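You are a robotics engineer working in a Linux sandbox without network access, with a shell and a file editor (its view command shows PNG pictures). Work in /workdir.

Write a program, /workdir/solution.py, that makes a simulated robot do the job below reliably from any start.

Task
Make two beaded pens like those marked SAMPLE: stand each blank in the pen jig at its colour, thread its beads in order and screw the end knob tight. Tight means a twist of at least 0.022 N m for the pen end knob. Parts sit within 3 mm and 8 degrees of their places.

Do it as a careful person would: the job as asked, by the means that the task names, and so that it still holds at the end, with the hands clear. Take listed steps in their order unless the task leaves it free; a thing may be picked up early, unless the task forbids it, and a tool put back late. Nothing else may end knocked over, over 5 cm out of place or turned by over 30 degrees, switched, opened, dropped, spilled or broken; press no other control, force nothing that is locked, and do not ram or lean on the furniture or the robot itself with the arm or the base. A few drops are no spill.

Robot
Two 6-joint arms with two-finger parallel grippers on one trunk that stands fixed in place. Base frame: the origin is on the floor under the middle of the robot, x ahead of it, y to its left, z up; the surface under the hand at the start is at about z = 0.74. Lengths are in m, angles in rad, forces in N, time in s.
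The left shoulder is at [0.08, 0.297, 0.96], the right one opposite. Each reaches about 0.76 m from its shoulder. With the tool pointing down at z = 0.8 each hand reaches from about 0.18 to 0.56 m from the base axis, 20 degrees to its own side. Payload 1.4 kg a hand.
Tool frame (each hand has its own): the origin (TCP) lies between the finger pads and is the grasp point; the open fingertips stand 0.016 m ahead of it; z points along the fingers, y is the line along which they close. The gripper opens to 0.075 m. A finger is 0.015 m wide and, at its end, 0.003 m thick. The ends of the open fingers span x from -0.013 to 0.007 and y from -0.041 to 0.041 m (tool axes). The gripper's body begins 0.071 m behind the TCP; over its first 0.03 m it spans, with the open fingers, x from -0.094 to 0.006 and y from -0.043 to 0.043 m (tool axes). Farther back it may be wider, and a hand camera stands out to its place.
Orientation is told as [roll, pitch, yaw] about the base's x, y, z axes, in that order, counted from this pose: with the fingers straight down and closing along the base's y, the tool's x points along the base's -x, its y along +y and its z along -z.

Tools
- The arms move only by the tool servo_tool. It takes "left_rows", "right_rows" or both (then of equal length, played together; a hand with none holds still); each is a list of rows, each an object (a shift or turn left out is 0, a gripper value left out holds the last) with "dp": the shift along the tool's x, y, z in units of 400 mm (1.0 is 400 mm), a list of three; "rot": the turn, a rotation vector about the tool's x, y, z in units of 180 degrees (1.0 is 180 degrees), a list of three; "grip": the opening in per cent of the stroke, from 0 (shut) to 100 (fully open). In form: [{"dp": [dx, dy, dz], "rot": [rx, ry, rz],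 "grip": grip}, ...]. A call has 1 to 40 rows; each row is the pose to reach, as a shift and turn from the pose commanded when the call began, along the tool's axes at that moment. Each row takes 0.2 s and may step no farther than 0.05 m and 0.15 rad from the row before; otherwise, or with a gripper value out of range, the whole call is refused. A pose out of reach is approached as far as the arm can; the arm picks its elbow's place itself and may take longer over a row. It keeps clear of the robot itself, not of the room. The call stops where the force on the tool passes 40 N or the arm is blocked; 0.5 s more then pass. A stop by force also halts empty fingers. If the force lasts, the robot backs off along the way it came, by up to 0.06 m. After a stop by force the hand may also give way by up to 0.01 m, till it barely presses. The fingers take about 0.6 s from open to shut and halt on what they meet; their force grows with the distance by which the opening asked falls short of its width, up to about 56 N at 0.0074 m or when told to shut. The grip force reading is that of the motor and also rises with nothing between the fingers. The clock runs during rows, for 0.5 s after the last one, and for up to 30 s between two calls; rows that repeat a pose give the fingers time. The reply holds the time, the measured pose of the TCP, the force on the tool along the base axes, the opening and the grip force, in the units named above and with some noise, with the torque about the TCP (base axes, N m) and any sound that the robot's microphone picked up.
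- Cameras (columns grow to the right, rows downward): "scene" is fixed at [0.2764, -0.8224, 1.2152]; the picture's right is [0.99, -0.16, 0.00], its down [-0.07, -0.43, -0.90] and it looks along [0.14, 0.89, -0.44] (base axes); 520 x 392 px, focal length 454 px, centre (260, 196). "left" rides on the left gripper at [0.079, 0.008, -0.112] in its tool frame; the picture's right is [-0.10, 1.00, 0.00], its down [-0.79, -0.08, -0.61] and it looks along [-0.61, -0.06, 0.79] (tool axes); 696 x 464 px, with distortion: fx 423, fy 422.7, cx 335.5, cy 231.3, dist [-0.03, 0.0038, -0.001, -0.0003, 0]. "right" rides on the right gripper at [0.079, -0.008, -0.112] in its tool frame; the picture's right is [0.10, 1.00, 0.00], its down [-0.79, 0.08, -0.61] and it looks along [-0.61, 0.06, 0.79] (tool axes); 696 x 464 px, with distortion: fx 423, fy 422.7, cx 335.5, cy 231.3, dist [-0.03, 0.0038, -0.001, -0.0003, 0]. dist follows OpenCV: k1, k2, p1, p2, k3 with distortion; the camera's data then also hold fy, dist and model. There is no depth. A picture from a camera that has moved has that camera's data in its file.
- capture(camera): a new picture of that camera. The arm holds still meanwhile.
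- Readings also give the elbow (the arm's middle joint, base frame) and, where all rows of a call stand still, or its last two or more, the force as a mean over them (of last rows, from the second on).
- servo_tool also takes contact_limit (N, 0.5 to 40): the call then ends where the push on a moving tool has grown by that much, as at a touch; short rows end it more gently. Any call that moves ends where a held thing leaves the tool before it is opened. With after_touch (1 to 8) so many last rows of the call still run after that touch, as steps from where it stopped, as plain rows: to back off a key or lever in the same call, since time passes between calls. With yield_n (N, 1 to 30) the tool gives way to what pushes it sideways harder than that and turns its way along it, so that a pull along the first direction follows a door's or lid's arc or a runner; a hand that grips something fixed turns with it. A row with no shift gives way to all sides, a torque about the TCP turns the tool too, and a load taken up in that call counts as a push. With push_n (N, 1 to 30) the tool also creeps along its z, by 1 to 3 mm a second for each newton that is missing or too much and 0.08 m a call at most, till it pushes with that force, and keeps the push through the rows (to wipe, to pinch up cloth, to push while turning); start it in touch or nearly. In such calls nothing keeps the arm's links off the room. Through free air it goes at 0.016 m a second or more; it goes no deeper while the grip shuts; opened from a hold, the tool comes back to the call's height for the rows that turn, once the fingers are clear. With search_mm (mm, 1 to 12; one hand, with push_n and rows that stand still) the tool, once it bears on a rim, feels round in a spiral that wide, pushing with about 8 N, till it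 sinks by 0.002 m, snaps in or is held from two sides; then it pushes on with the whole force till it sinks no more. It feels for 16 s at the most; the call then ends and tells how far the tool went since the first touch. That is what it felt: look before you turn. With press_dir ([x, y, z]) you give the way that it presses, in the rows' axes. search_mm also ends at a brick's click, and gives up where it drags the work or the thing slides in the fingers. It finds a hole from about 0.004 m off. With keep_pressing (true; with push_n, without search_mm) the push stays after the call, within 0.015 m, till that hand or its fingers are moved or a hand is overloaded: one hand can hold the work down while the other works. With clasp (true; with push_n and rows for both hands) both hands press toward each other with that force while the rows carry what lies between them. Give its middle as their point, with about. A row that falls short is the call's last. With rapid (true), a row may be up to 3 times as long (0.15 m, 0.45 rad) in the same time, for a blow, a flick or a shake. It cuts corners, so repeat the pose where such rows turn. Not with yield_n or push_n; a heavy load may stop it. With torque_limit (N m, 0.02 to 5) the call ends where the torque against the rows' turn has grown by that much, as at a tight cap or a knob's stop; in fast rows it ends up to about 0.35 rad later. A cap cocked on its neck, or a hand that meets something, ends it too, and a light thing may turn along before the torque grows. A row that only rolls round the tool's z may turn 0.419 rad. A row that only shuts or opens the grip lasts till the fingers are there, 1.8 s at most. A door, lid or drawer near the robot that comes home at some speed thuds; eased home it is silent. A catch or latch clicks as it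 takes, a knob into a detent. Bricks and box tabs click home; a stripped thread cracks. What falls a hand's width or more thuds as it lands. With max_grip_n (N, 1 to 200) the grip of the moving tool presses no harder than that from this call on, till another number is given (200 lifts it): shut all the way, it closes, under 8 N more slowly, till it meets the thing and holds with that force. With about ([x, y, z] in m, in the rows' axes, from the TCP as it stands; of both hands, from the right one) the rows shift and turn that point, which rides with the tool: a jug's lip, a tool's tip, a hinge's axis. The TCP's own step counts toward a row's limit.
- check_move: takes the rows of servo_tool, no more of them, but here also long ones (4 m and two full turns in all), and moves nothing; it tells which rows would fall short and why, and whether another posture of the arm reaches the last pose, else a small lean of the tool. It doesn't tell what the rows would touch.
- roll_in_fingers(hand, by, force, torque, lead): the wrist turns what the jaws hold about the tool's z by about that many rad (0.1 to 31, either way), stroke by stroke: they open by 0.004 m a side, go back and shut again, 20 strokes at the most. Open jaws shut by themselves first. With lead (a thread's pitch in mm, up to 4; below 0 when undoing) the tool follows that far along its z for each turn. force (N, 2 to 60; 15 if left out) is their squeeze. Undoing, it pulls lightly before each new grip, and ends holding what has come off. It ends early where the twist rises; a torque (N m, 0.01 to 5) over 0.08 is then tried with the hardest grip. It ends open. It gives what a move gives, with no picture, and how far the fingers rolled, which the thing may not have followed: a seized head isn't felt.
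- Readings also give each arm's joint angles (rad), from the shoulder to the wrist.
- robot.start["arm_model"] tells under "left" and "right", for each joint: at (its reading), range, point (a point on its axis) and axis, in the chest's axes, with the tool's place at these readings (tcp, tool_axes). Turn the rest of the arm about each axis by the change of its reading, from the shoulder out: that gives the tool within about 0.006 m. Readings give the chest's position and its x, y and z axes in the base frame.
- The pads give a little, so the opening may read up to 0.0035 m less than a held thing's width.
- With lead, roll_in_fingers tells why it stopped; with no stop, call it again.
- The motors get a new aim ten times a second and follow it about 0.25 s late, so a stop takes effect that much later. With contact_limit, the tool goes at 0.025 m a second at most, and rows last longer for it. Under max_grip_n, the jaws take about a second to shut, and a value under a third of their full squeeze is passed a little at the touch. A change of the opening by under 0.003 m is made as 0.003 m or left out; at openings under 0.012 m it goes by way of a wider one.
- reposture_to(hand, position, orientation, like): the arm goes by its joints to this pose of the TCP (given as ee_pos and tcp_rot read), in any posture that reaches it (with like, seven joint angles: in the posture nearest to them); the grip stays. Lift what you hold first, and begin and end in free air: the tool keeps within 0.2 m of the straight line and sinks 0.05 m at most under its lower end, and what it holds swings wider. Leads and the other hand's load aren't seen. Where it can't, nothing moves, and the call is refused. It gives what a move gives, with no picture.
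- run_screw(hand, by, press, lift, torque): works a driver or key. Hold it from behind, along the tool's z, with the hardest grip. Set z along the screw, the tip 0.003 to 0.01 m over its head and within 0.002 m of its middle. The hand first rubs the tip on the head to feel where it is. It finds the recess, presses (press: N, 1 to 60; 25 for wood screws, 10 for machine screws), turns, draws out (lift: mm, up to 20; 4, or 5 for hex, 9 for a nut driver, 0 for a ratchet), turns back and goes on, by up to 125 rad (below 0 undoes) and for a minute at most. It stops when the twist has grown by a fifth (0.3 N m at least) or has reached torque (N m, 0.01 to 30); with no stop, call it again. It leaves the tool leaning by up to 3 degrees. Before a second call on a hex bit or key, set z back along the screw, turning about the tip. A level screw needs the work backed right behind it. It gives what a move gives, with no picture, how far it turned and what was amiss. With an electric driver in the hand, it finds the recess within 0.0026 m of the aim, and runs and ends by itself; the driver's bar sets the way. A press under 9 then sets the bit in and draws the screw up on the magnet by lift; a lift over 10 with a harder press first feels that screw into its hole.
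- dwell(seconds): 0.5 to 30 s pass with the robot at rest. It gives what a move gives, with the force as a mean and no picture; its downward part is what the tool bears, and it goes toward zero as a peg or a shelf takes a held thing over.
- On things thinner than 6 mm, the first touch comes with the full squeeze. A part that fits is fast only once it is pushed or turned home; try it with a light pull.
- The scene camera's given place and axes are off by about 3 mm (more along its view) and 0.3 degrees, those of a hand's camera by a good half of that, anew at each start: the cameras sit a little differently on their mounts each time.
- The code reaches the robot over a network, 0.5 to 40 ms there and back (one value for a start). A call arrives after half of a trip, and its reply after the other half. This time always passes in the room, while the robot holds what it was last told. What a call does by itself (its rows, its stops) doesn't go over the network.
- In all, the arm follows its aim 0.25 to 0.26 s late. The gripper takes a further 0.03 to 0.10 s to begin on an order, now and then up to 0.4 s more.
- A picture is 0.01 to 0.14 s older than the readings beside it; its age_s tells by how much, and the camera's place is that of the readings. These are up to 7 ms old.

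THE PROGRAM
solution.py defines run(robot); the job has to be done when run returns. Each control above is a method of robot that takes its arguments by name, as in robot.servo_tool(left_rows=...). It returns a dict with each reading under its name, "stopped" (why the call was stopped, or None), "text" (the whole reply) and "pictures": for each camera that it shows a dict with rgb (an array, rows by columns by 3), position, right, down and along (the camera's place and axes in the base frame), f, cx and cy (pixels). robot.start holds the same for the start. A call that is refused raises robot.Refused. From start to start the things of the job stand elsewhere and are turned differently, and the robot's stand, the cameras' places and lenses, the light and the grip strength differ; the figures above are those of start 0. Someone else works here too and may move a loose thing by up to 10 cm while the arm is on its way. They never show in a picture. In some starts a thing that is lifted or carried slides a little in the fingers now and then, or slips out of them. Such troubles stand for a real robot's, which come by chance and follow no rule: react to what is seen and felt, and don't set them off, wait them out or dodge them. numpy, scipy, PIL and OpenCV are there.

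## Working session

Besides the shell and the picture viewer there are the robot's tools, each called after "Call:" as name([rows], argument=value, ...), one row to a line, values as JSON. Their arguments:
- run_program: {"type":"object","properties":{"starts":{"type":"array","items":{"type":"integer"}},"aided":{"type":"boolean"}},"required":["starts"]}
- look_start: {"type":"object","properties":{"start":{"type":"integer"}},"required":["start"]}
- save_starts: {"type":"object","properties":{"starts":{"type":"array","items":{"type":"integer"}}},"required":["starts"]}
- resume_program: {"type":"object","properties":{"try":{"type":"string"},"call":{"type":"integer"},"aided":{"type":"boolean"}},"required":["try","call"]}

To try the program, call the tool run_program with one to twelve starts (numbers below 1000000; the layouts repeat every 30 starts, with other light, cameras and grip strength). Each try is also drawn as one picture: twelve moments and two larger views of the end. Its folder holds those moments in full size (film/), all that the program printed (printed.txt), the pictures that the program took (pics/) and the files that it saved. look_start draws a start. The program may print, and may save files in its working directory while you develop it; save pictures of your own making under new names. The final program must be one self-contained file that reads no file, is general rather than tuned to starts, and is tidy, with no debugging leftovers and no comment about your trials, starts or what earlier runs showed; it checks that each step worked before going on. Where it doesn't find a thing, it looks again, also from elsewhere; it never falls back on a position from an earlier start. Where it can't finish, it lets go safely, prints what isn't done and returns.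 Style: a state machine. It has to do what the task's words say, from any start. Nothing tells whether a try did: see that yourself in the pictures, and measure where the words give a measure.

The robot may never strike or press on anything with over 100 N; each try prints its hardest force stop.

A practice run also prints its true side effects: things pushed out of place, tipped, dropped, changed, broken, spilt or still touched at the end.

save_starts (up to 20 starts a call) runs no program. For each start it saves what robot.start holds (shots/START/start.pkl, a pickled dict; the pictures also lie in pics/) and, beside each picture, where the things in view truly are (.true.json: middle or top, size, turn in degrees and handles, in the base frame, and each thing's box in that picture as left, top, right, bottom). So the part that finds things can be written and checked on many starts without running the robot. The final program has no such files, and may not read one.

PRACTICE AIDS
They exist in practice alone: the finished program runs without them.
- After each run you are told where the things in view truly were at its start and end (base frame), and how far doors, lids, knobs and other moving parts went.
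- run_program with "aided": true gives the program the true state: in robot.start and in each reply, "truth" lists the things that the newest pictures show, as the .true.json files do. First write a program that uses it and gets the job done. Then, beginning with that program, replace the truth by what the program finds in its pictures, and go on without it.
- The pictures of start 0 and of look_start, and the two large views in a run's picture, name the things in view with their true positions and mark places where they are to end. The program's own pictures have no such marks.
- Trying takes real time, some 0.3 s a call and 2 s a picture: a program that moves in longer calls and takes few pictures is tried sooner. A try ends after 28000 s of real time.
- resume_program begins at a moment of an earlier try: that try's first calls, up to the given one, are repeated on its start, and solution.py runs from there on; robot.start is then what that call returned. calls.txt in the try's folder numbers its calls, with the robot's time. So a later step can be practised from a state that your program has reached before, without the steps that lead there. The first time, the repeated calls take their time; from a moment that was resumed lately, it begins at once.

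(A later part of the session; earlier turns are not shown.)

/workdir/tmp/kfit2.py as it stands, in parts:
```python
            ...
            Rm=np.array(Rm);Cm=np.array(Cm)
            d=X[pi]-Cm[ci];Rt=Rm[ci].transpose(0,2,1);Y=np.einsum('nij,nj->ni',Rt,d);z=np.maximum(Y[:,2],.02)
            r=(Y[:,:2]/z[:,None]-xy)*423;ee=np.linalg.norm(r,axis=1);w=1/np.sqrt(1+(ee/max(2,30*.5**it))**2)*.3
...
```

View /workdir/tmp/a.png

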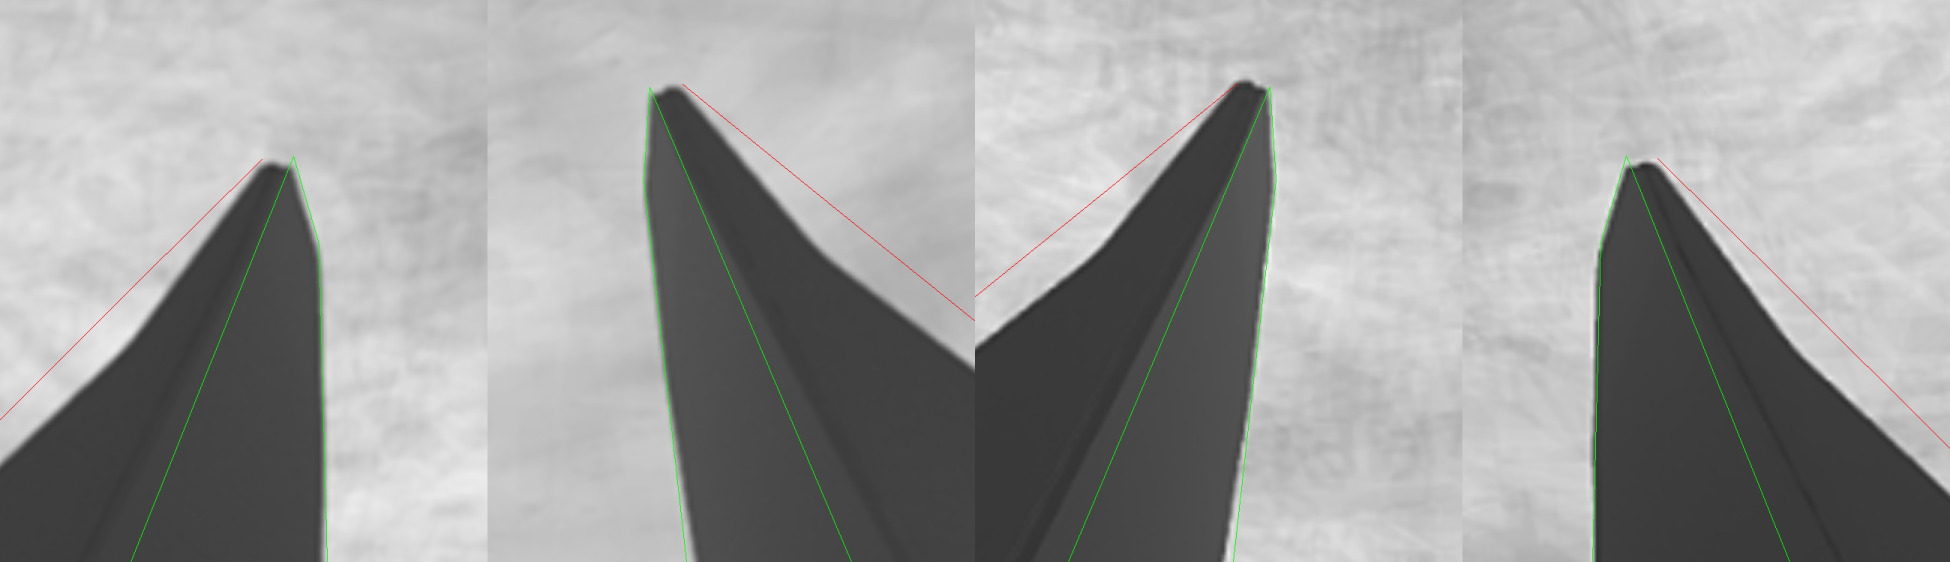

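```bash
mkdir -p /workdir/src && cd /workdir && cat > src/00_head.py <<'E'
"""Make two beaded pens: stand the blanks in the jig, thread the beads, screw the knobs on.

The arms calibrate themselves from their own pictures, find every part by fitting
its shape to what the cameras show, and line parts up with the rod while one hand
holds the part and the other hand's camera watches from the side.
"""
import itertools
import math
from dataclasses import dataclass, field

import cv2
import numpy as np
from scipy import ndimage
from scipy.spatial.transform import Rotation

MM = 1e-3
DEG = math.pi / 180
UP = np.array([0.0, 0.0, 1.0])
TABLE = 0.74


class Setback(Exception):
    """A step did not work out and has to be tried again or given up."""


E
cat > src/10_geom.py <<'E'
# ---------------------------------------------------------------- geometry

def rot_x(a):
    c, s = math.cos(a), math.sin(a)
    return np.array([[1, 0, 0], [0, c, -s], [0, s, c]])


def rot_y(a):
    c, s = math.cos(a), math.sin(a)
    return np.array([[c, 0, s], [0, 1, 0], [-s, 0, c]])


def rot_z(a):
    c, s = math.cos(a), math.sin(a)
    return np.array([[c, -s, 0], [s, c, 0], [0, 0, 1]])


def rot_exp(vector):
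    return cv2.Rodrigues(np.asarray(vector, float))[0]


def rot_log(matrix):
    return Rotation.from_matrix(matrix).as_rotvec()


def norm(v):
    return np.linalg.norm(v, axis=-1)


def unit(v):
    v = np.asarray(v, float)
    return v / np.maximum(norm(v), 1e-12)[..., None]


def angle_between(a, b):
    return math.acos(np.clip(unit(a) @ unit(b), -1, 1))


def swing(a, b):
    """The smallest rotation that takes direction a to direction b."""
    axis = np.cross(a, b)
    if norm(axis) < 1e-9:
        axis = np.cross(a, [0.3, 0.5, 0.8])
    return rot_exp(unit(axis) * angle_between(a, b))


def wrap(a):
    return (a + math.pi) % (2 * math.pi) - math.pi


def level(v):
    return np.array([v[0], v[1], 0.0])


def heading(v):
    return math.atan2(v[1], v[0])


def intersect(origins, directions):
    """The point nearest to a bundle of rays."""
    d = unit(directions)
    across = np.eye(3) - d[:, :, None] * d[:, None, :]
    return np.linalg.solve(across.sum(0) + 1e-9 * np.eye(3), np.einsum('nij,nj->i', across, origins))


@dataclass
class Pose:
    p: np.ndarray
    R: np.ndarray

    def __matmul__(self, other):
        return Pose(self.p + self.R @ other.p, self.R @ other.R)

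    def inverse(self):
        return Pose(-self.R.T @ self.p, self.R.T)

    def apply(self, points):
        return np.asarray(points) @ self.R.T + self.p

    def local(self, points):
        return (np.asarray(points) - self.p) @ self.R

    def shifted(self, shift):
        return Pose(self.p + shift, self.R)

    def turned(self, R, about):
        return Pose(about + R @ (self.p - about), R @ self.R)

    def toward(self, other, t):
        return Pose(self.p + t * (other.p - self.p), self.R @ rot_exp(t * rot_log(self.R.T @ other.R)))


FINGERS_DOWN = np.diag([-1.0, 1.0, -1.0])


def attitude(yaw, pitch, roll=0.0):
    """Tool axes for fingers that point down, raised by pitch toward the heading yaw."""
    return rot_z(yaw) @ rot_y(-pitch) @ rot_x(roll) @ FINGERS_DOWN


E
cat > src/20_arm.py <<'E'
# ---------------------------------------------------------------- arm model

JOINT_LOW = np.array([-2.583, -1.536, 0.26, -1.536, 0.035, -2.059])
JOINT_HIGH = np.array([3.019, 2.059, 3.054, 1.536, 3.107, 2.059])
UPPER_ARM = 0.264
FOREARM = np.array([-0.06, 0.0, 0.245])
WRIST_LINK = 0.074
WRIST_TO_TCP = np.array([0.044, 0.0, 0.1663])
JOINT_SAG = np.array([0.0, 0.04, 0.04, 0.45, 0.55, 0.0]) * DEG      # per N m of gravity load
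JOINT_PLAY = np.array([0.11, 0.0, 0.0, 0.09, 0.09, 0.0]) * DEG
CAMERA_TURN = {'left': [-0.49604, -0.54753, 1.60175], 'right': [-0.53352, -0.48400, 1.41570]}
FULL_GAP = 0.075
FINGER_TIP = 0.0157
# Sections through a finger in tool axes: z, x of the back edge, x of the front edge, thickness.
FINGER_SECTIONS = np.array([[FINGER_TIP, -0.004, 0.006, 0.003], [-0.011, -0.028, 0.007, 0.0085],
                            [-0.035, -0.050, 0.007, 0.022], [-0.052, -0.094, 0.007, 0.035],
                            [-0.062, -0.094, 0.007, 0.035]])


def finger_corners(gap, sign, first=0, last=None):
    return np.array([[x, sign * (gap / 2 + y), z] for z, back, front, thick in FINGER_SECTIONS[first:last]
                     for x in (back, front) for y in (0, thick)])


def finger_spheres():
    """Spheres (x, y from the pad, z, radius) that cover the outline of one finger."""
    spheres = []
    for z in (FINGER_TIP - MM, 0.012, 0.008, 0.003, -0.003, -0.011, -0.019, -0.027, -0.035, -0.044, -0.052, -0.06):
        back, front, thick = (np.interp(-z, -FINGER_SECTIONS[:, 0], FINGER_SECTIONS[:, i]) for i in (1, 2, 3))
        for x in np.linspace(back + MM, front - MM, 3 if z > 0 else 6):
            spheres += [(x, y, z, MM) for y in (MM, thick - MM)]
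    return np.array(spheres)


FINGER_SPHERES = finger_spheres()
BODY_SPHERES = np.array([(x, y, -0.075, 0.016) for x in (-0.08, -0.055, -0.03, -0.005) for y in (-0.035, 0, 0.035)]
                        + [(-0.044, 0, z, 0.032) for z in (-0.11, -0.14, -0.17)]
                        + [(x, 0, -0.12, 0.01) for x in (0.0, 0.02, 0.04, 0.06)])


class Hand:
    """One arm: its kinematics, its calibration and what it was last told and last read."""

    def __init__(self, name, chest):
        self.name = name
        self.side = 1 if name == 'left' else -1
        self.base = np.array([0.06, 0.3 * self.side, 0.0]) + chest
        self.tool_at_zero = np.array([[1.0, 0, 0], [0, 0, -self.side], [0, self.side, 0]])
        self.mount = Pose(np.array([0.079, 0.0078 * self.side, -0.1124]), rot_exp(CAMERA_TURN[name]))
        self.offsets = np.zeros(6)
        self.lag = 0.0          # the side of its play on which the first joint rests
        self.told = None        # commanded joint angles
        self.read = None        # joint angles that the motors report
        self.gap = FULL_GAP
        self.load = None        # the thing in the fingers and its pose in tool axes

    def chain(self, q):
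        """The tool pose, and a point on and the direction of each joint's axis."""
        plane = rot_z(-self.side * q[0])
        link = plane @ rot_y(q[1] + q[2] + q[3])
        shoulder = self.base + 0.02 * plane[:, 0]
        elbow = shoulder + plane @ rot_y(q[1])[:, 2] * UPPER_ARM
        knuckle = elbow + plane @ rot_y(q[1] + q[2]) @ FOREARM
        wrist = knuckle + link[:, 2] * WRIST_LINK
        flange = link @ rot_x(-self.side * q[4])
        R = flange @ rot_y(q[5]) @ self.tool_at_zero
        points = np.array([self.base, shoulder, elbow, knuckle, wrist, wrist])
        axes = np.array([-self.side * UP, *[plane[:, 1]] * 3, -self.side * link[:, 0], flange[:, 1]])
        return Pose(wrist + R @ WRIST_TO_TCP, R), points, axes

    def solve(self, pose):
        """Joint angles of the ideal arm for a tool pose; None out of reach."""
        wrist = pose.p - pose.R @ WRIST_TO_TCP - self.base
        azimuth = heading(wrist)
        R = rot_z(-azimuth) @ pose.R
        yaw = math.acos(min(1.0, max(-1.0, -self.side * R[1, 2])))
        pitch = (math.atan2(R[0, 2], R[2, 2]) + 1) % (2 * math.pi) - 1
        out = math.hypot(wrist[0], wrist[1]) - 0.02 - WRIST_LINK * math.sin(pitch)
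        high = wrist[2] - WRIST_LINK * math.cos(pitch)
        forearm = math.hypot(FOREARM[0], FOREARM[2])
        cosine = (out ** 2 + high ** 2 - UPPER_ARM ** 2 - forearm ** 2) / (2 * UPPER_ARM * forearm)
        if abs(cosine) > 1:
            return None
        bend = math.acos(cosine)
        shoulder = math.atan2(out, high) - math.atan2(forearm * math.sin(bend), UPPER_ARM + forearm * cosine)
        elbow = bend - math.atan2(FOREARM[0], FOREARM[2])
        rest = (rot_y(pitch) @ rot_x(-self.side * yaw)).T @ R @ self.tool_at_zero.T
        return np.array([-self.side * azimuth, shoulder, elbow, pitch - shoulder - elbow, yaw,
                         math.atan2(rest[0, 2], rest[0, 0])])

    def error(self, q):
        """True minus read joint angles: the zero offsets and the give under gravity."""
        tool, points, axes = self.chain(q)
        masses = np.array([1.3, 1.0, 0.45, 1.1])
        centres = np.array([points[1:3].mean(0), points[2:4].mean(0), points[3:5].mean(0),
                            points[4] + 0.058 * tool.R[:, 2]])
        load = np.zeros(6)
        for j in range(1, 5):
            lever = masses[j - 1:] @ (centres[j - 1:] - points[j])
            load[j] = 9.81 * (axes[j, 1] * lever[0] - axes[j, 0] * lever[1])
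        return self.offsets + JOINT_SAG * load + JOINT_PLAY * np.tanh(load / 0.05)

    def true_joints(self, q, lag=0.0):
        true = q + self.error(q)
        true[0] -= lag * JOINT_PLAY[0]
        return true

    def pose_at(self, q, lag=0.0):
        return self.chain(self.true_joints(q, lag))[0]

    @property
    def pose(self):
        return self.pose_at(self.read, self.lag)

    @property
    def aim(self):
        return self.pose_at(self.told)

    def joints_for(self, pose, margin=0.03):
        """The joint angles to command so that the tool truly gets there; None out of reach."""
        q = self.solve(pose)
        if q is None:
            return None
        q = q - self.error(q)
        return q if self.freedom(q) > margin else None

    @staticmethod
    def freedom(q):
        return min((q - JOINT_LOW).min(), (JOINT_HIGH - q).min())

    def tool_spheres(self, gap):
        fingers = [(FINGER_SPHERES + [0, gap / 2, 0, 0]) * [1, sign, 1, 1] for sign in (-1, 1)]
        camera = np.r_[self.mount.apply([0, 0, -0.012]), 0.018]
        return np.vstack([*fingers, BODY_SPHERES, camera])

    def spheres(self, q, gap):
        """Spheres (x, y, z, radius) around fingers, gripper, camera and arm at commanded angles q."""
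        tool, points, axes = self.chain(q + self.offsets)
        local = self.tool_spheres(gap)
        motor = -self.side * axes[4]
        links = [(*(points[4] + d * motor), 0.037) for d in (0.045, 0.07)]
        for a, b, count, radius in ((4, 3, 3, 0.04), (3, 2, 8, 0.045), (2, 1, 6, 0.05)):
            links += [(*point, radius) for point in np.linspace(points[a], points[b], count)[1:]]
        return np.vstack([np.c_[tool.apply(local[:, :3]), local[:, 3]], links])


E
cat > src/30_rig.py <<'E'
# ---------------------------------------------------------------- pictures and motion

class View:
    """A picture, the pose of its camera and where the hands were."""

    def __init__(self, picture, name, hands):
        self.name = name
        self.rgb = np.asarray(picture['rgb'])
        self.focal = np.array([picture['f'], picture.get('fy', picture['f'])])
        self.centre = np.array([picture['cx'], picture['cy']])
        self.dist = np.array(picture.get('dist', np.zeros(5)), float)
        axes = Rotation.from_matrix(np.array([picture[k] for k in ('right', 'down', 'along')]).T).as_matrix()
        self.camera = Pose(np.array(picture['position'], float), axes)
        self.arms = {h.name: (h.read.copy(), h.lag, h.gap) for h in hands}
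        self.tools = {}
        self.place(hands)

    def place(self, hands):
        """Work out the true poses of the tools and of the camera from the calibration."""
        for hand in hands:
            q, lag, gap = self.arms[hand.name]
            self.tools[hand.name] = (hand.pose_at(q, lag), gap)
            if hand.name == self.name:
                self.camera = self.tools[hand.name][0] @ hand.mount

    def project(self, points):
        local = self.camera.local(points)
        xy = np.clip(local[..., :2] / np.maximum(local[..., 2:], 5 * MM), -2, 2)
        x, y = xy[..., 0], xy[..., 1]
        k1, k2, p1, p2, _ = self.dist
        r2 = x * x + y * y
        radial = 1 + k1 * r2 + k2 * r2 * r2
        bent = np.stack([x * radial + 2 * p1 * x * y + p2 * (r2 + 2 * x * x),
                         y * radial + p1 * (r2 + 2 * y * y) + 2 * p2 * x * y], -1)
        return bent * self.focal + self.centre

    def sight(self, pixels):
        """Unit directions of pixels in the camera's axes."""
        pixels = np.asarray(pixels, float)
        xy = cv2.undistortPoints(((pixels - self.centre) / self.focal).reshape(-1, 1, 2), np.eye(3), self.dist)
        xy = xy.reshape(pixels.shape)
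        return unit(np.concatenate([xy, np.ones_like(xy[..., :1])], -1))

    def rays(self, pixels):
        return self.sight(pixels) @ self.camera.R.T

    def at_height(self, pixels, z):
        rays = self.rays(pixels)
        return self.camera.p + rays * ((z - self.camera.p[2]) / np.minimum(rays[..., 2:], -1e-3))

    def scale(self, point):
        """Pixels per metre at a point."""
        return self.focal[0] / max(self.camera.local(point)[2], 0.01)

    def inside(self, pixels, border=0):
        size = np.array(self.rgb.shape[1::-1])
        return ((pixels >= border) & (pixels <= size - 1 - border)).all(-1)

    def cover(self, grow=0, hands=('left', 'right')):
        """A mask of what the grippers hide."""
        mask = np.zeros(self.rgb.shape[:2], np.uint8)
        for name in hands:
            tool, gap = self.tools[name]
            solids = [finger_corners(gap, sign, i, i + 2) for sign in (-1, 1) for i in range(len(FINGER_SECTIONS) - 1)]
            solids.append(np.array(list(itertools.product((-0.094, 0.009), (-0.05, 0.05), (-0.06, -0.09)))))
            if name != self.name:
                solids.append(np.array(list(itertools.product((-0.075, -0.013), (-0.03, 0.03), (-0.09, -0.24)))))
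            for solid in solids:
                points = tool.apply(solid)
                if (self.camera.local(points)[:, 2] > 0.01).all():
                    hull = cv2.convexHull(self.project(points).astype(np.float32))
                    cv2.fillConvexPoly(mask, np.int32(np.round(hull * 16)), 1, shift=4)
        if grow:
            mask = cv2.dilate(mask, cv2.getStructuringElement(cv2.MORPH_ELLIPSE, (2 * grow + 1,) * 2))
        return mask > 0


class Rig:
    """Sends joint paths to the robot as tool rows and keeps track of its readings."""

    def __init__(self, robot):
        self.robot = robot
        chest = np.array([0.0, 0.0, round(robot.start['chest position'][2], 2)])
        self.hands = [Hand('left', chest), Hand('right', chest)]
        self.left, self.right = self.hands
        self.note(robot.start)
        for hand in self.hands:
            hand.told = hand.read.copy()

    def other(self, hand):
        return self.right if hand is self.left else self.left

    def note(self, reply):
        self.reply = reply
        for hand in self.hands:
            R = Rotation.from_euler('xyz', reply[f'{hand.name}_tcp_rot']).as_matrix() @ FINGERS_DOWN
            pose = Pose(np.array(reply[f'{hand.name}_ee_pos'], float), R)
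            q = np.array(reply[f'{hand.name}_joint angles'], float)[[0, 1, 3, 4, 5, 6]]
            tool, points, axes = hand.chain(q)
            jacobian = np.vstack([np.cross(axes, tool.p - points).T / 0.15, axes.T / 0.7, np.eye(6)])
            q += np.linalg.lstsq(jacobian, np.r_[(pose.p - tool.p) / 0.15, rot_log(R @ tool.R.T) / 0.7, np.zeros(6)],
                                 rcond=None)[0]
            if hand.read is not None:
                hand.lag = float(np.clip(hand.lag + (q[0] - hand.read[0]) / JOINT_PLAY[0], -1, 1))
            hand.read = q
            hand.gap = reply[f'{hand.name}_finger_gap']

    def look(self, name):
        return View(self.robot.capture(camera=name)['pictures'][name], name, self.hands)

    def send(self, paths, gaps=None, **options):
        """Play joint paths of equal length, one row a waypoint. Returns why the robot stopped, if it did."""
        length = len(next(iter(paths.values())))
        for first in range(0, length, 40):
            rows = {}
            for hand, path in paths.items():
                origin = hand.chain(hand.told)[0].inverse()
                steps = [origin @ hand.chain(q)[0] for q in path[first:first + 40]]
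                grip = {'grip': float(np.clip(100 * gaps[hand] / FULL_GAP, 0, 100))} if gaps and hand in gaps else {}
                rows[f'{hand.name}_rows'] = [{'dp': (s.p / 0.4).tolist(), 'rot': (rot_log(s.R) / math.pi).tolist(), **grip}
                                             for s in steps]
            self.note(self.robot.servo_tool(**rows, **options))
            stopped = self.reply['stopped']
            for hand, path in paths.items():
                hand.told = hand.read.copy() if stopped else path[first:first + 40][-1].copy()
            if stopped:
                return stopped
        return None

    @staticmethod
    def sweep(hand, start, end, step=0.035):
        """Waypoints on the straight joint path, each within a row's reach of the one before."""
        count = 1
        while True:
            path = list(np.linspace(start, end, count + 1))
            tools = [hand.chain(q)[0] for q in path]
            excess = max(max(norm(b.p - a.p) / step, norm(rot_log(a.R.T @ b.R)) / 0.135)
                         for a, b in zip(tools, tools[1:]))
            if excess <= 1:
                return path[1:]
            count = max(count + 1, int(count * excess))

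    def move_together(self, targets, gaps=None):
        paths = {hand: self.sweep(hand, hand.told, q) for hand, q in targets.items()}
        length = max(map(len, paths.values()))
        return self.send({hand: list(np.linspace(hand.told, q, length + 1)[1:]) for hand, q in targets.items()}, gaps)


E
cat > src/40_calib.py <<'E'
# ---------------------------------------------------------------- self-calibration

# Survey poses of the left hand, mirrored for the right: x, y, z, yaw, pitch, roll (degrees).
SURVEY = [(0.26, 0.36, 0.99, 0, -22, 0), (0.40, 0.40, 1.00, 15, -8, 0), (0.50, 0.36, 1.02, -10, 14, 8),
          (0.47, 0.24, 1.02, -65, 20, -8), (0.44, 0.15, 1.02, -15, 30, 12), (0.40, 0.14, 0.99, 15, 5, -14),
          (0.35, 0.14, 0.97, -35, -5, 0), (0.25, 0.13, 0.96, -20, -18, 0), (0.31, 0.14, 0.86, -30, 25, 10),
          (0.35, 0.20, 0.88, -75, 20, 0), (0.36, 0.15, 0.93, -15, 48, -10), (0.33, 0.24, 1.04, -45, 8, 0)]
OFFSET_SPREAD = np.array([2.5, 0.7, 0.7, 3.0, 1.5, 3.5]) * DEG


def sample(image, pixels):
    """Bilinear values of a float image at an array of pixel positions."""
    shape = pixels.shape[:-1]
    grid = pixels.reshape(-1, shape[-1], 2).astype(np.float32)
    parts = [cv2.remap(image, grid[i:i + 30000], None, cv2.INTER_LINEAR, borderMode=cv2.BORDER_REPLICATE)
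             for i in range(0, len(grid), 30000)]
    return np.concatenate(parts).reshape(shape + image.shape[2:])


def fit_mount(hand, views):
    """Shift the camera on its mount till the model's fingertips cover those in its pictures."""
    grey = np.mean([np.log(v.rgb.mean(2) + 10) for v in views], 0).astype(np.float32)
    grey = cv2.GaussianBlur(grey, (0, 0), 0.8)
    view = views[0]
    (_, back, front, thick), (z1, back1, front1, thick1) = FINGER_SECTIONS[:2]
    edges = [((back1, 0, z1), (back, 0, FINGER_TIP), 14), ((back, 0, FINGER_TIP), (front, 0, FINGER_TIP), 8),
             ((front, 0, FINGER_TIP), (front, thick, FINGER_TIP), 4),
             ((front, thick, FINGER_TIP), (front1, thick1, z1), 22)]
    tool, gap = view.tools[hand.name]
    points, normals = [], []
    for sign, (a, b, count) in itertools.product((-1, 1), edges):
        line = (np.linspace(a, b, count + 2)[1:-1] + [0, gap / 2, 0]) * [1, sign, 1]
        along = unit(np.diff(view.project(tool.apply(line[[0, -1]])), axis=0)[0])
        points.append(tool.apply(line))
        normals += [sign * np.array([along[1], -along[0]])] * count
    points, normals = np.vstack(points), np.array(normals)
    best = np.zeros(3)
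    for step, reach in ((0.5 * MM, 10), (0.12 * MM, 5)):
        shifts = best + step * np.array(list(itertools.product(range(-reach, reach + 1), repeat=3)))
        pixels = view.project(points - (shifts @ tool.R.T)[:, None])
        contrast = sample(grey, pixels + normals) - sample(grey, pixels - normals)
        best = shifts[np.argmax(np.tanh(contrast / 0.6).mean(1) - 0.002 * (norm(shifts) / MM) ** 2 / 4)]
    hand.mount = hand.mount.shifted(best)


def match_views(views):
    """Pairs of sight lines that show the same feature: first view, second view, and both directions."""
    sift = cv2.SIFT_create(700, contrastThreshold=0.02, enable_precise_upscale=True)
    features = []
    for view in views:
        free = np.uint8(~view.cover(10))
        points, codes = sift.detectAndCompute(cv2.cvtColor(view.rgb, cv2.COLOR_RGB2GRAY), free)
        keep = [i for i, point in enumerate(points) if point.size < 14]
        features.append((view.sight([points[i].pt for i in keep]), np.sqrt(codes[keep] / codes[keep].sum(1)[:, None]))
                        if len(keep) > 10 else None)
    pairs = []
    for i, j in itertools.combinations([k for k, f in enumerate(features) if f], 2):
        likeness = features[i][1] @ features[j][1].T
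        best = likeness.argmax(1)
        second, first = np.sqrt(np.maximum(2 - 2 * np.partition(likeness, -2, axis=1)[:, -2:], 0)).T
        good = np.flatnonzero((first < 0.75 * second) & (first < 0.4) & (likeness.argmax(0)[best] == np.arange(len(best))))
        good = good[np.argsort(first[good])][:60]
        pairs += [(i, j, *features[i][0][k], *features[j][0][best[k]]) for k in good]
    pairs = np.array(pairs).reshape(-1, 8)
    return pairs[:, 0].astype(int), pairs[:, 1].astype(int), pairs[:, 2:5], pairs[:, 5:]


def fit_offsets(hands, views):
    """Find the joints' zero offsets that make all sight lines to common features meet.

    Returns the share of the matches that the fit explains and their number."""
    i, j, sight_i, sight_j = match_views(views)
    owner = [[hand.name for hand in hands].index(view.name) for view in views]
    wobble = np.array([0.08, 0.04, 0.04, 0.06, 0.06, 0.08]) * DEG
    spread = np.r_[OFFSET_SPREAD, OFFSET_SPREAD, np.tile(wobble, len(views))]
    x = np.zeros(len(spread))
    for tolerance in np.r_[np.geomspace(0.08, 0.0015, 18), [0.0015] * 4]:
        places, axes, moves = [], [], np.zeros((len(views), 6, len(x)))
        for k, hand in enumerate(hands):
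            hand.offsets = x[6 * k:6 * k + 6].copy()
        for n, (view, k) in enumerate(zip(views, owner)):
            own = slice(12 + 6 * n, 18 + 6 * n)
            tool, points, joints = hands[k].chain(hands[k].true_joints(*view.arms[view.name][:2]) + x[own])
            camera = tool @ hands[k].mount
            places.append(camera.p)
            axes.append(camera.R)
            moves[n, :, own] = moves[n, :, 6 * k:6 * k + 6] = np.vstack([joints.T, np.cross(joints, camera.p - points).T])
        places, axes = np.array(places), np.array(axes)
        a, b = np.einsum('nij,nj->ni', axes[i], sight_i), np.einsum('nij,nj->ni', axes[j], sight_j)
        base = places[j] - places[i]
        normal = np.cross(a, b)
        range_a = (np.cross(base, b) * normal).sum(1) / (norm(normal) ** 2 + 1e-9)
        range_b = (np.cross(base, a) * normal).sum(1) / (norm(normal) ** 2 + 1e-9)
        size = np.hypot(norm(np.cross(base, a)), norm(np.cross(base, b))) + 1e-6
        miss = (base * normal).sum(1) / size
        sound = (np.minimum(range_a, range_b) > 0.06) & (places[i, 2] + range_a * a[:, 2] > TABLE - 0.02 - 3 * tolerance)
        weight = sound / (1 + (miss / tolerance) ** 2) / tolerance
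        flat = miss[:, None] / size[:, None]
        by_base = normal - flat * (2 * base - a * (a * base).sum(1)[:, None] - b * (b * base).sum(1)[:, None])
        by_i = np.c_[np.cross(a, np.cross(b, base) + flat * base * (a * base).sum(1)[:, None]), -by_base]
        by_j = np.c_[np.cross(b, np.cross(base, a) + flat * base * (b * base).sum(1)[:, None]), by_base]
        rows = (np.einsum('nk,nkm->nm', by_i, moves[i]) + np.einsum('nk,nkm->nm', by_j, moves[j])) * (weight / size)[:, None]
        x -= np.linalg.solve(0.3 * rows.T @ rows + np.diag(spread ** -2), 0.3 * rows.T @ (weight * miss) + x / spread ** 2)
    for view in views:
        view.place(hands)
    explained = sound & (abs(miss) < 0.003)
    return explained.mean(), explained.sum()


E
cat > dev/build.sh <<'E'
#!/bin/bash
cd /workdir; cat src/*.py > dev/pens.py
E
chmod +x dev/build.sh; dev/build.sh
cat > tmp/t8.py <<'E'
import sys,pickle;sys.path.insert(0,'/workdir/dev')
from pens import *
np.set_printoptions(precision=2,suppress=True,linewidth=200)
H=[Hand(n,np.array([0,0,.96])) for n in('left','right')]
for row in SURVEY:
    h=H[0];P=Pose(np.array(row[:3]),attitude(*np.radians(row[3:])));q=h.solve(P)
    if q is None: print(row,None);continue
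    S=h.spheres(q,.075);print(row,np.degrees(q),round(h.freedom(q),2),'ymin %.3f zmin %.3f'%((S[:,1]-S[:,3]).min(),(S[:,2]-S[:,3]).min()),abs(h.chain(q)[0].p-P.p).max()<1e-9)
E
python3 tmp/t8.py
```

```text
(0.26, 0.36, 0.99, 0, -22, 0) [-11.2   14.2   93.98  93.44  94.17 -10.4 ] -0.09 ymin 0.254 zmin 0.910 True
(0.4, 0.4, 1.0, 15, -8, 0) [-16.17  39.72  48.21 100.06  90.16  -1.16] -0.21 ymin 0.256 zmin 0.910 True
(0.5, 0.36, 1.02, -10, 14, 8) [ -4.78  39.57  41.27  83.62  94.21 -14.37] 0.08 ymin 0.252 zmin 0.910 True
(0.47, 0.24, 1.02, -65, 20, -8) [  4.93  40.8   38.64  97.58  68.72 -60.92] -0.17 ymin 0.152 zmin 0.910 True
(0.44, 0.15, 1.02, -15, 30, 12) [ 27.61  14.93  81.15  56.9  108.04  11.47] 0.54 ymin 0.054 zmin 0.910 True
(0.4, 0.14, 0.99, 15, 5, -14) [17.57 19.75 79.79 68.68 80.89 32.89] 0.34 ymin 0.081 zmin 0.910 True
(0.35, 0.14, 0.97, -35, -5, 0) [29.8  27.95 73.   84.02 90.45 -5.18] 0.07 ymin 0.024 zmin 0.910 True
(0.25, 0.13, 0.96, -20, -18, 0) [36.03 21.09 89.75 86.5  85.11 15.28] 0.03 ymin 0.025 zmin 0.910 True
(0.31, 0.14, 0.86, -30, 25, 10) [ 39.03   0.98 133.53  22.22 103.7    8.42] 0.72 ymin 0.036 zmin 0.838 True
(0.35, 0.2, 0.88, -75, 20, 0) [ 16.55   6.98 119.65  42.59  73.05 -56.84] 0.79 ymin 0.113 zmin 0.863 True
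(0.36, 0.15, 0.93, -15, 48, -10) [ 24.22 -15.49 140.96   5.83  86.9    6.16] 0.59 ymin 0.086 zmin 0.910 True
(0.33, 0.24, 1.04, -45, 8, 0) [ 14.67   4.43  85.33  83.33  85.97 -30.09] 0.08 ymin 0.128 zmin 0.910 True
```

```bash
cd /workdir; ls -la . src dev runs tmp | head -120; cat dev/build.sh; wc -l src/*
```

```text
.:
total 40
drwxr-xr-x  9 agent agent 4096 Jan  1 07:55 .
drwxr-xr-x 22 root  root  4096 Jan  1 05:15 ..
drwxr-xr-x  3 agent agent 4096 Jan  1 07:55 dev
drwxr-xr-x  2 agent agent 4096 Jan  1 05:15 pics
drwxr-xr-x 13 agent agent 4096 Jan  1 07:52 runs
drwxr-xr-x 32 agent agent 4096 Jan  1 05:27 shots
-rw-r--r--  1 agent agent 1281 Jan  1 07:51 solution.py
drwxr-xr-x  2 agent agent 4096 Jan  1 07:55 src
drwxr-xr-x  3 agent agent 4096 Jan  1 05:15 start0
drwxr-xr-x  2 agent agent 4096 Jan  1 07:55 tmp

dev:
total 64
drwxr-xr-x 3 agent agent  4096 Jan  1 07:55 .
drwxr-xr-x 9 agent agent  4096 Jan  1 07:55 ..
drwxr-xr-x 2 agent agent  4096 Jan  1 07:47 __pycache__
-rw-r--r-- 1 agent agent  3196 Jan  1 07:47 base.py
-rwxr-xr-x 1 agent agent    52 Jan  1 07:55 build.sh
-rw-r--r-- 1 agent agent   556 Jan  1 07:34 crop.py
-rw-r--r-- 1 agent agent  4093 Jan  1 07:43 kfit.py
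-rw-r--r-- 1 agent agent   613 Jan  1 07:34 mont.py
-rw-r--r-- 1 agent agent 23975 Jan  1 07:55 pens.py
-rw-r--r-- 1 agent agent  5404 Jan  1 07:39 sfm.py

runs:
total 52
drwxr-xr-x 13 agent agent 4096 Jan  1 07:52 .
drwxr-xr-x  9 agent agent 4096 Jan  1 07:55 ..
drwxr-xr-x  3 agent agent 4096 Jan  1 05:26 002_start1
drwxr-xr-x  4 agent agent 4096 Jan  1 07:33 004_start0
drwxr-xr-x  4 agent agent 4096 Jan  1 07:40 005_start0
drwxr-xr-x  4 agent agent 4096 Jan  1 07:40 005_start1
drwxr-xr-x  4 agent agent 4096 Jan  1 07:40 005_start8
drwxr-xr-x  4 agent agent 4096 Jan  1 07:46 006_start0
drwxr-xr-x  4 agent agent 4096 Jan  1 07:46 006_start1
drwxr-xr-x  4 agent agent 4096 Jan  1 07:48 007_start0
drwxr-xr-x  4 agent agent 4096 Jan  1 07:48 007_start1
drwxr-xr-x  4 agent agent 4096 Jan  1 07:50 008_start0
drwxr-xr-x  4 agent agent 4096 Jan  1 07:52 009_start0

src:
total 40
drwxr-xr-x 2 agent agent 4096 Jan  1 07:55 .
drwxr-xr-x 9 agent agent 4096 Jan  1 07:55 ..
-rw-r--r-- 1 agent agent  677 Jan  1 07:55 00_head.py
-rw-r--r-- 1 agent agent 2415 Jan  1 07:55 10_geom.py
-rw-r--r-- 1 agent agent 7100 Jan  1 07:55 20_arm.py
-rw-r--r-- 1 agent agent 7166 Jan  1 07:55 30_rig.py
-rw-r--r-- 1 agent agent 6617 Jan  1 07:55 40_calib.py

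tmp:
total 12376
drwxr-xr-x 2 agent agent    4096 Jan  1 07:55 .
drwxr-xr-x 9 agent agent    4096 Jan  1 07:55 ..
-rw-r--r-- 1 agent agent  584519 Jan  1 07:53 a.png
-rw-r--r-- 1 agent agent 1970901 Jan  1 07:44 b.png
-rw-r--r-- 1 agent agent    4319 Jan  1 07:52 kfit2.py
-rw-r--r-- 1 agent agent     985 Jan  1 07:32 kin0.py
-rw-r--r-- 1 agent agent    4941 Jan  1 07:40 mask.png
-rw-r--r-- 1 agent agent     554 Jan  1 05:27 mont.py
-rw-r--r-- 1 agent agent     587 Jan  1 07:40 o0.txt
-rw-r--r-- 1 agent agent     589 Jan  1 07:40 o1.txt
-rw-r--r-- 1 agent agent 1121081 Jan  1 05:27 s0big.png
-rw-r--r-- 1 agent agent 3500827 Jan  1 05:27 scenes0.png
-rw-r--r-- 1 agent agent 3626915 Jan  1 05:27 scenes1.png
-rw-r--r-- 1 agent agent 1776949 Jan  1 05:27 scenes2.png
-rw-r--r-- 1 agent agent     899 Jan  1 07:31 stats.py
-rw-r--r-- 1 agent agent     657 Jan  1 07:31 stats2.py
-rw-r--r-- 1 agent agent     710 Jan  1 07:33 t1.py
-rw-r--r-- 1 agent agent     575 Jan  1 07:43 t2.py
-rw-r--r-- 1 agent agent     390 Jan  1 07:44 t3.py
-rw-r--r-- 1 agent agent     913 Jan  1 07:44 t4.py
-rw-r--r-- 1 agent agent     454 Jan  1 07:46 t5.py
-rw-r--r-- 1 agent agent    1531 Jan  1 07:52 t6.py
-rw-r--r-- 1 agent agent    1949 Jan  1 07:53 t7.py
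-rw-r--r-- 1 agent agent     507 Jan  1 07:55 t8.py
#!/bin/bash
cd /workdir; cat src/*.py > dev/pens.py
   25 src/00_head.py
  100 src/10_geom.py
  146 src/20_arm.py
  148 src/30_rig.py
  109 src/40_calib.py
  528 total
```

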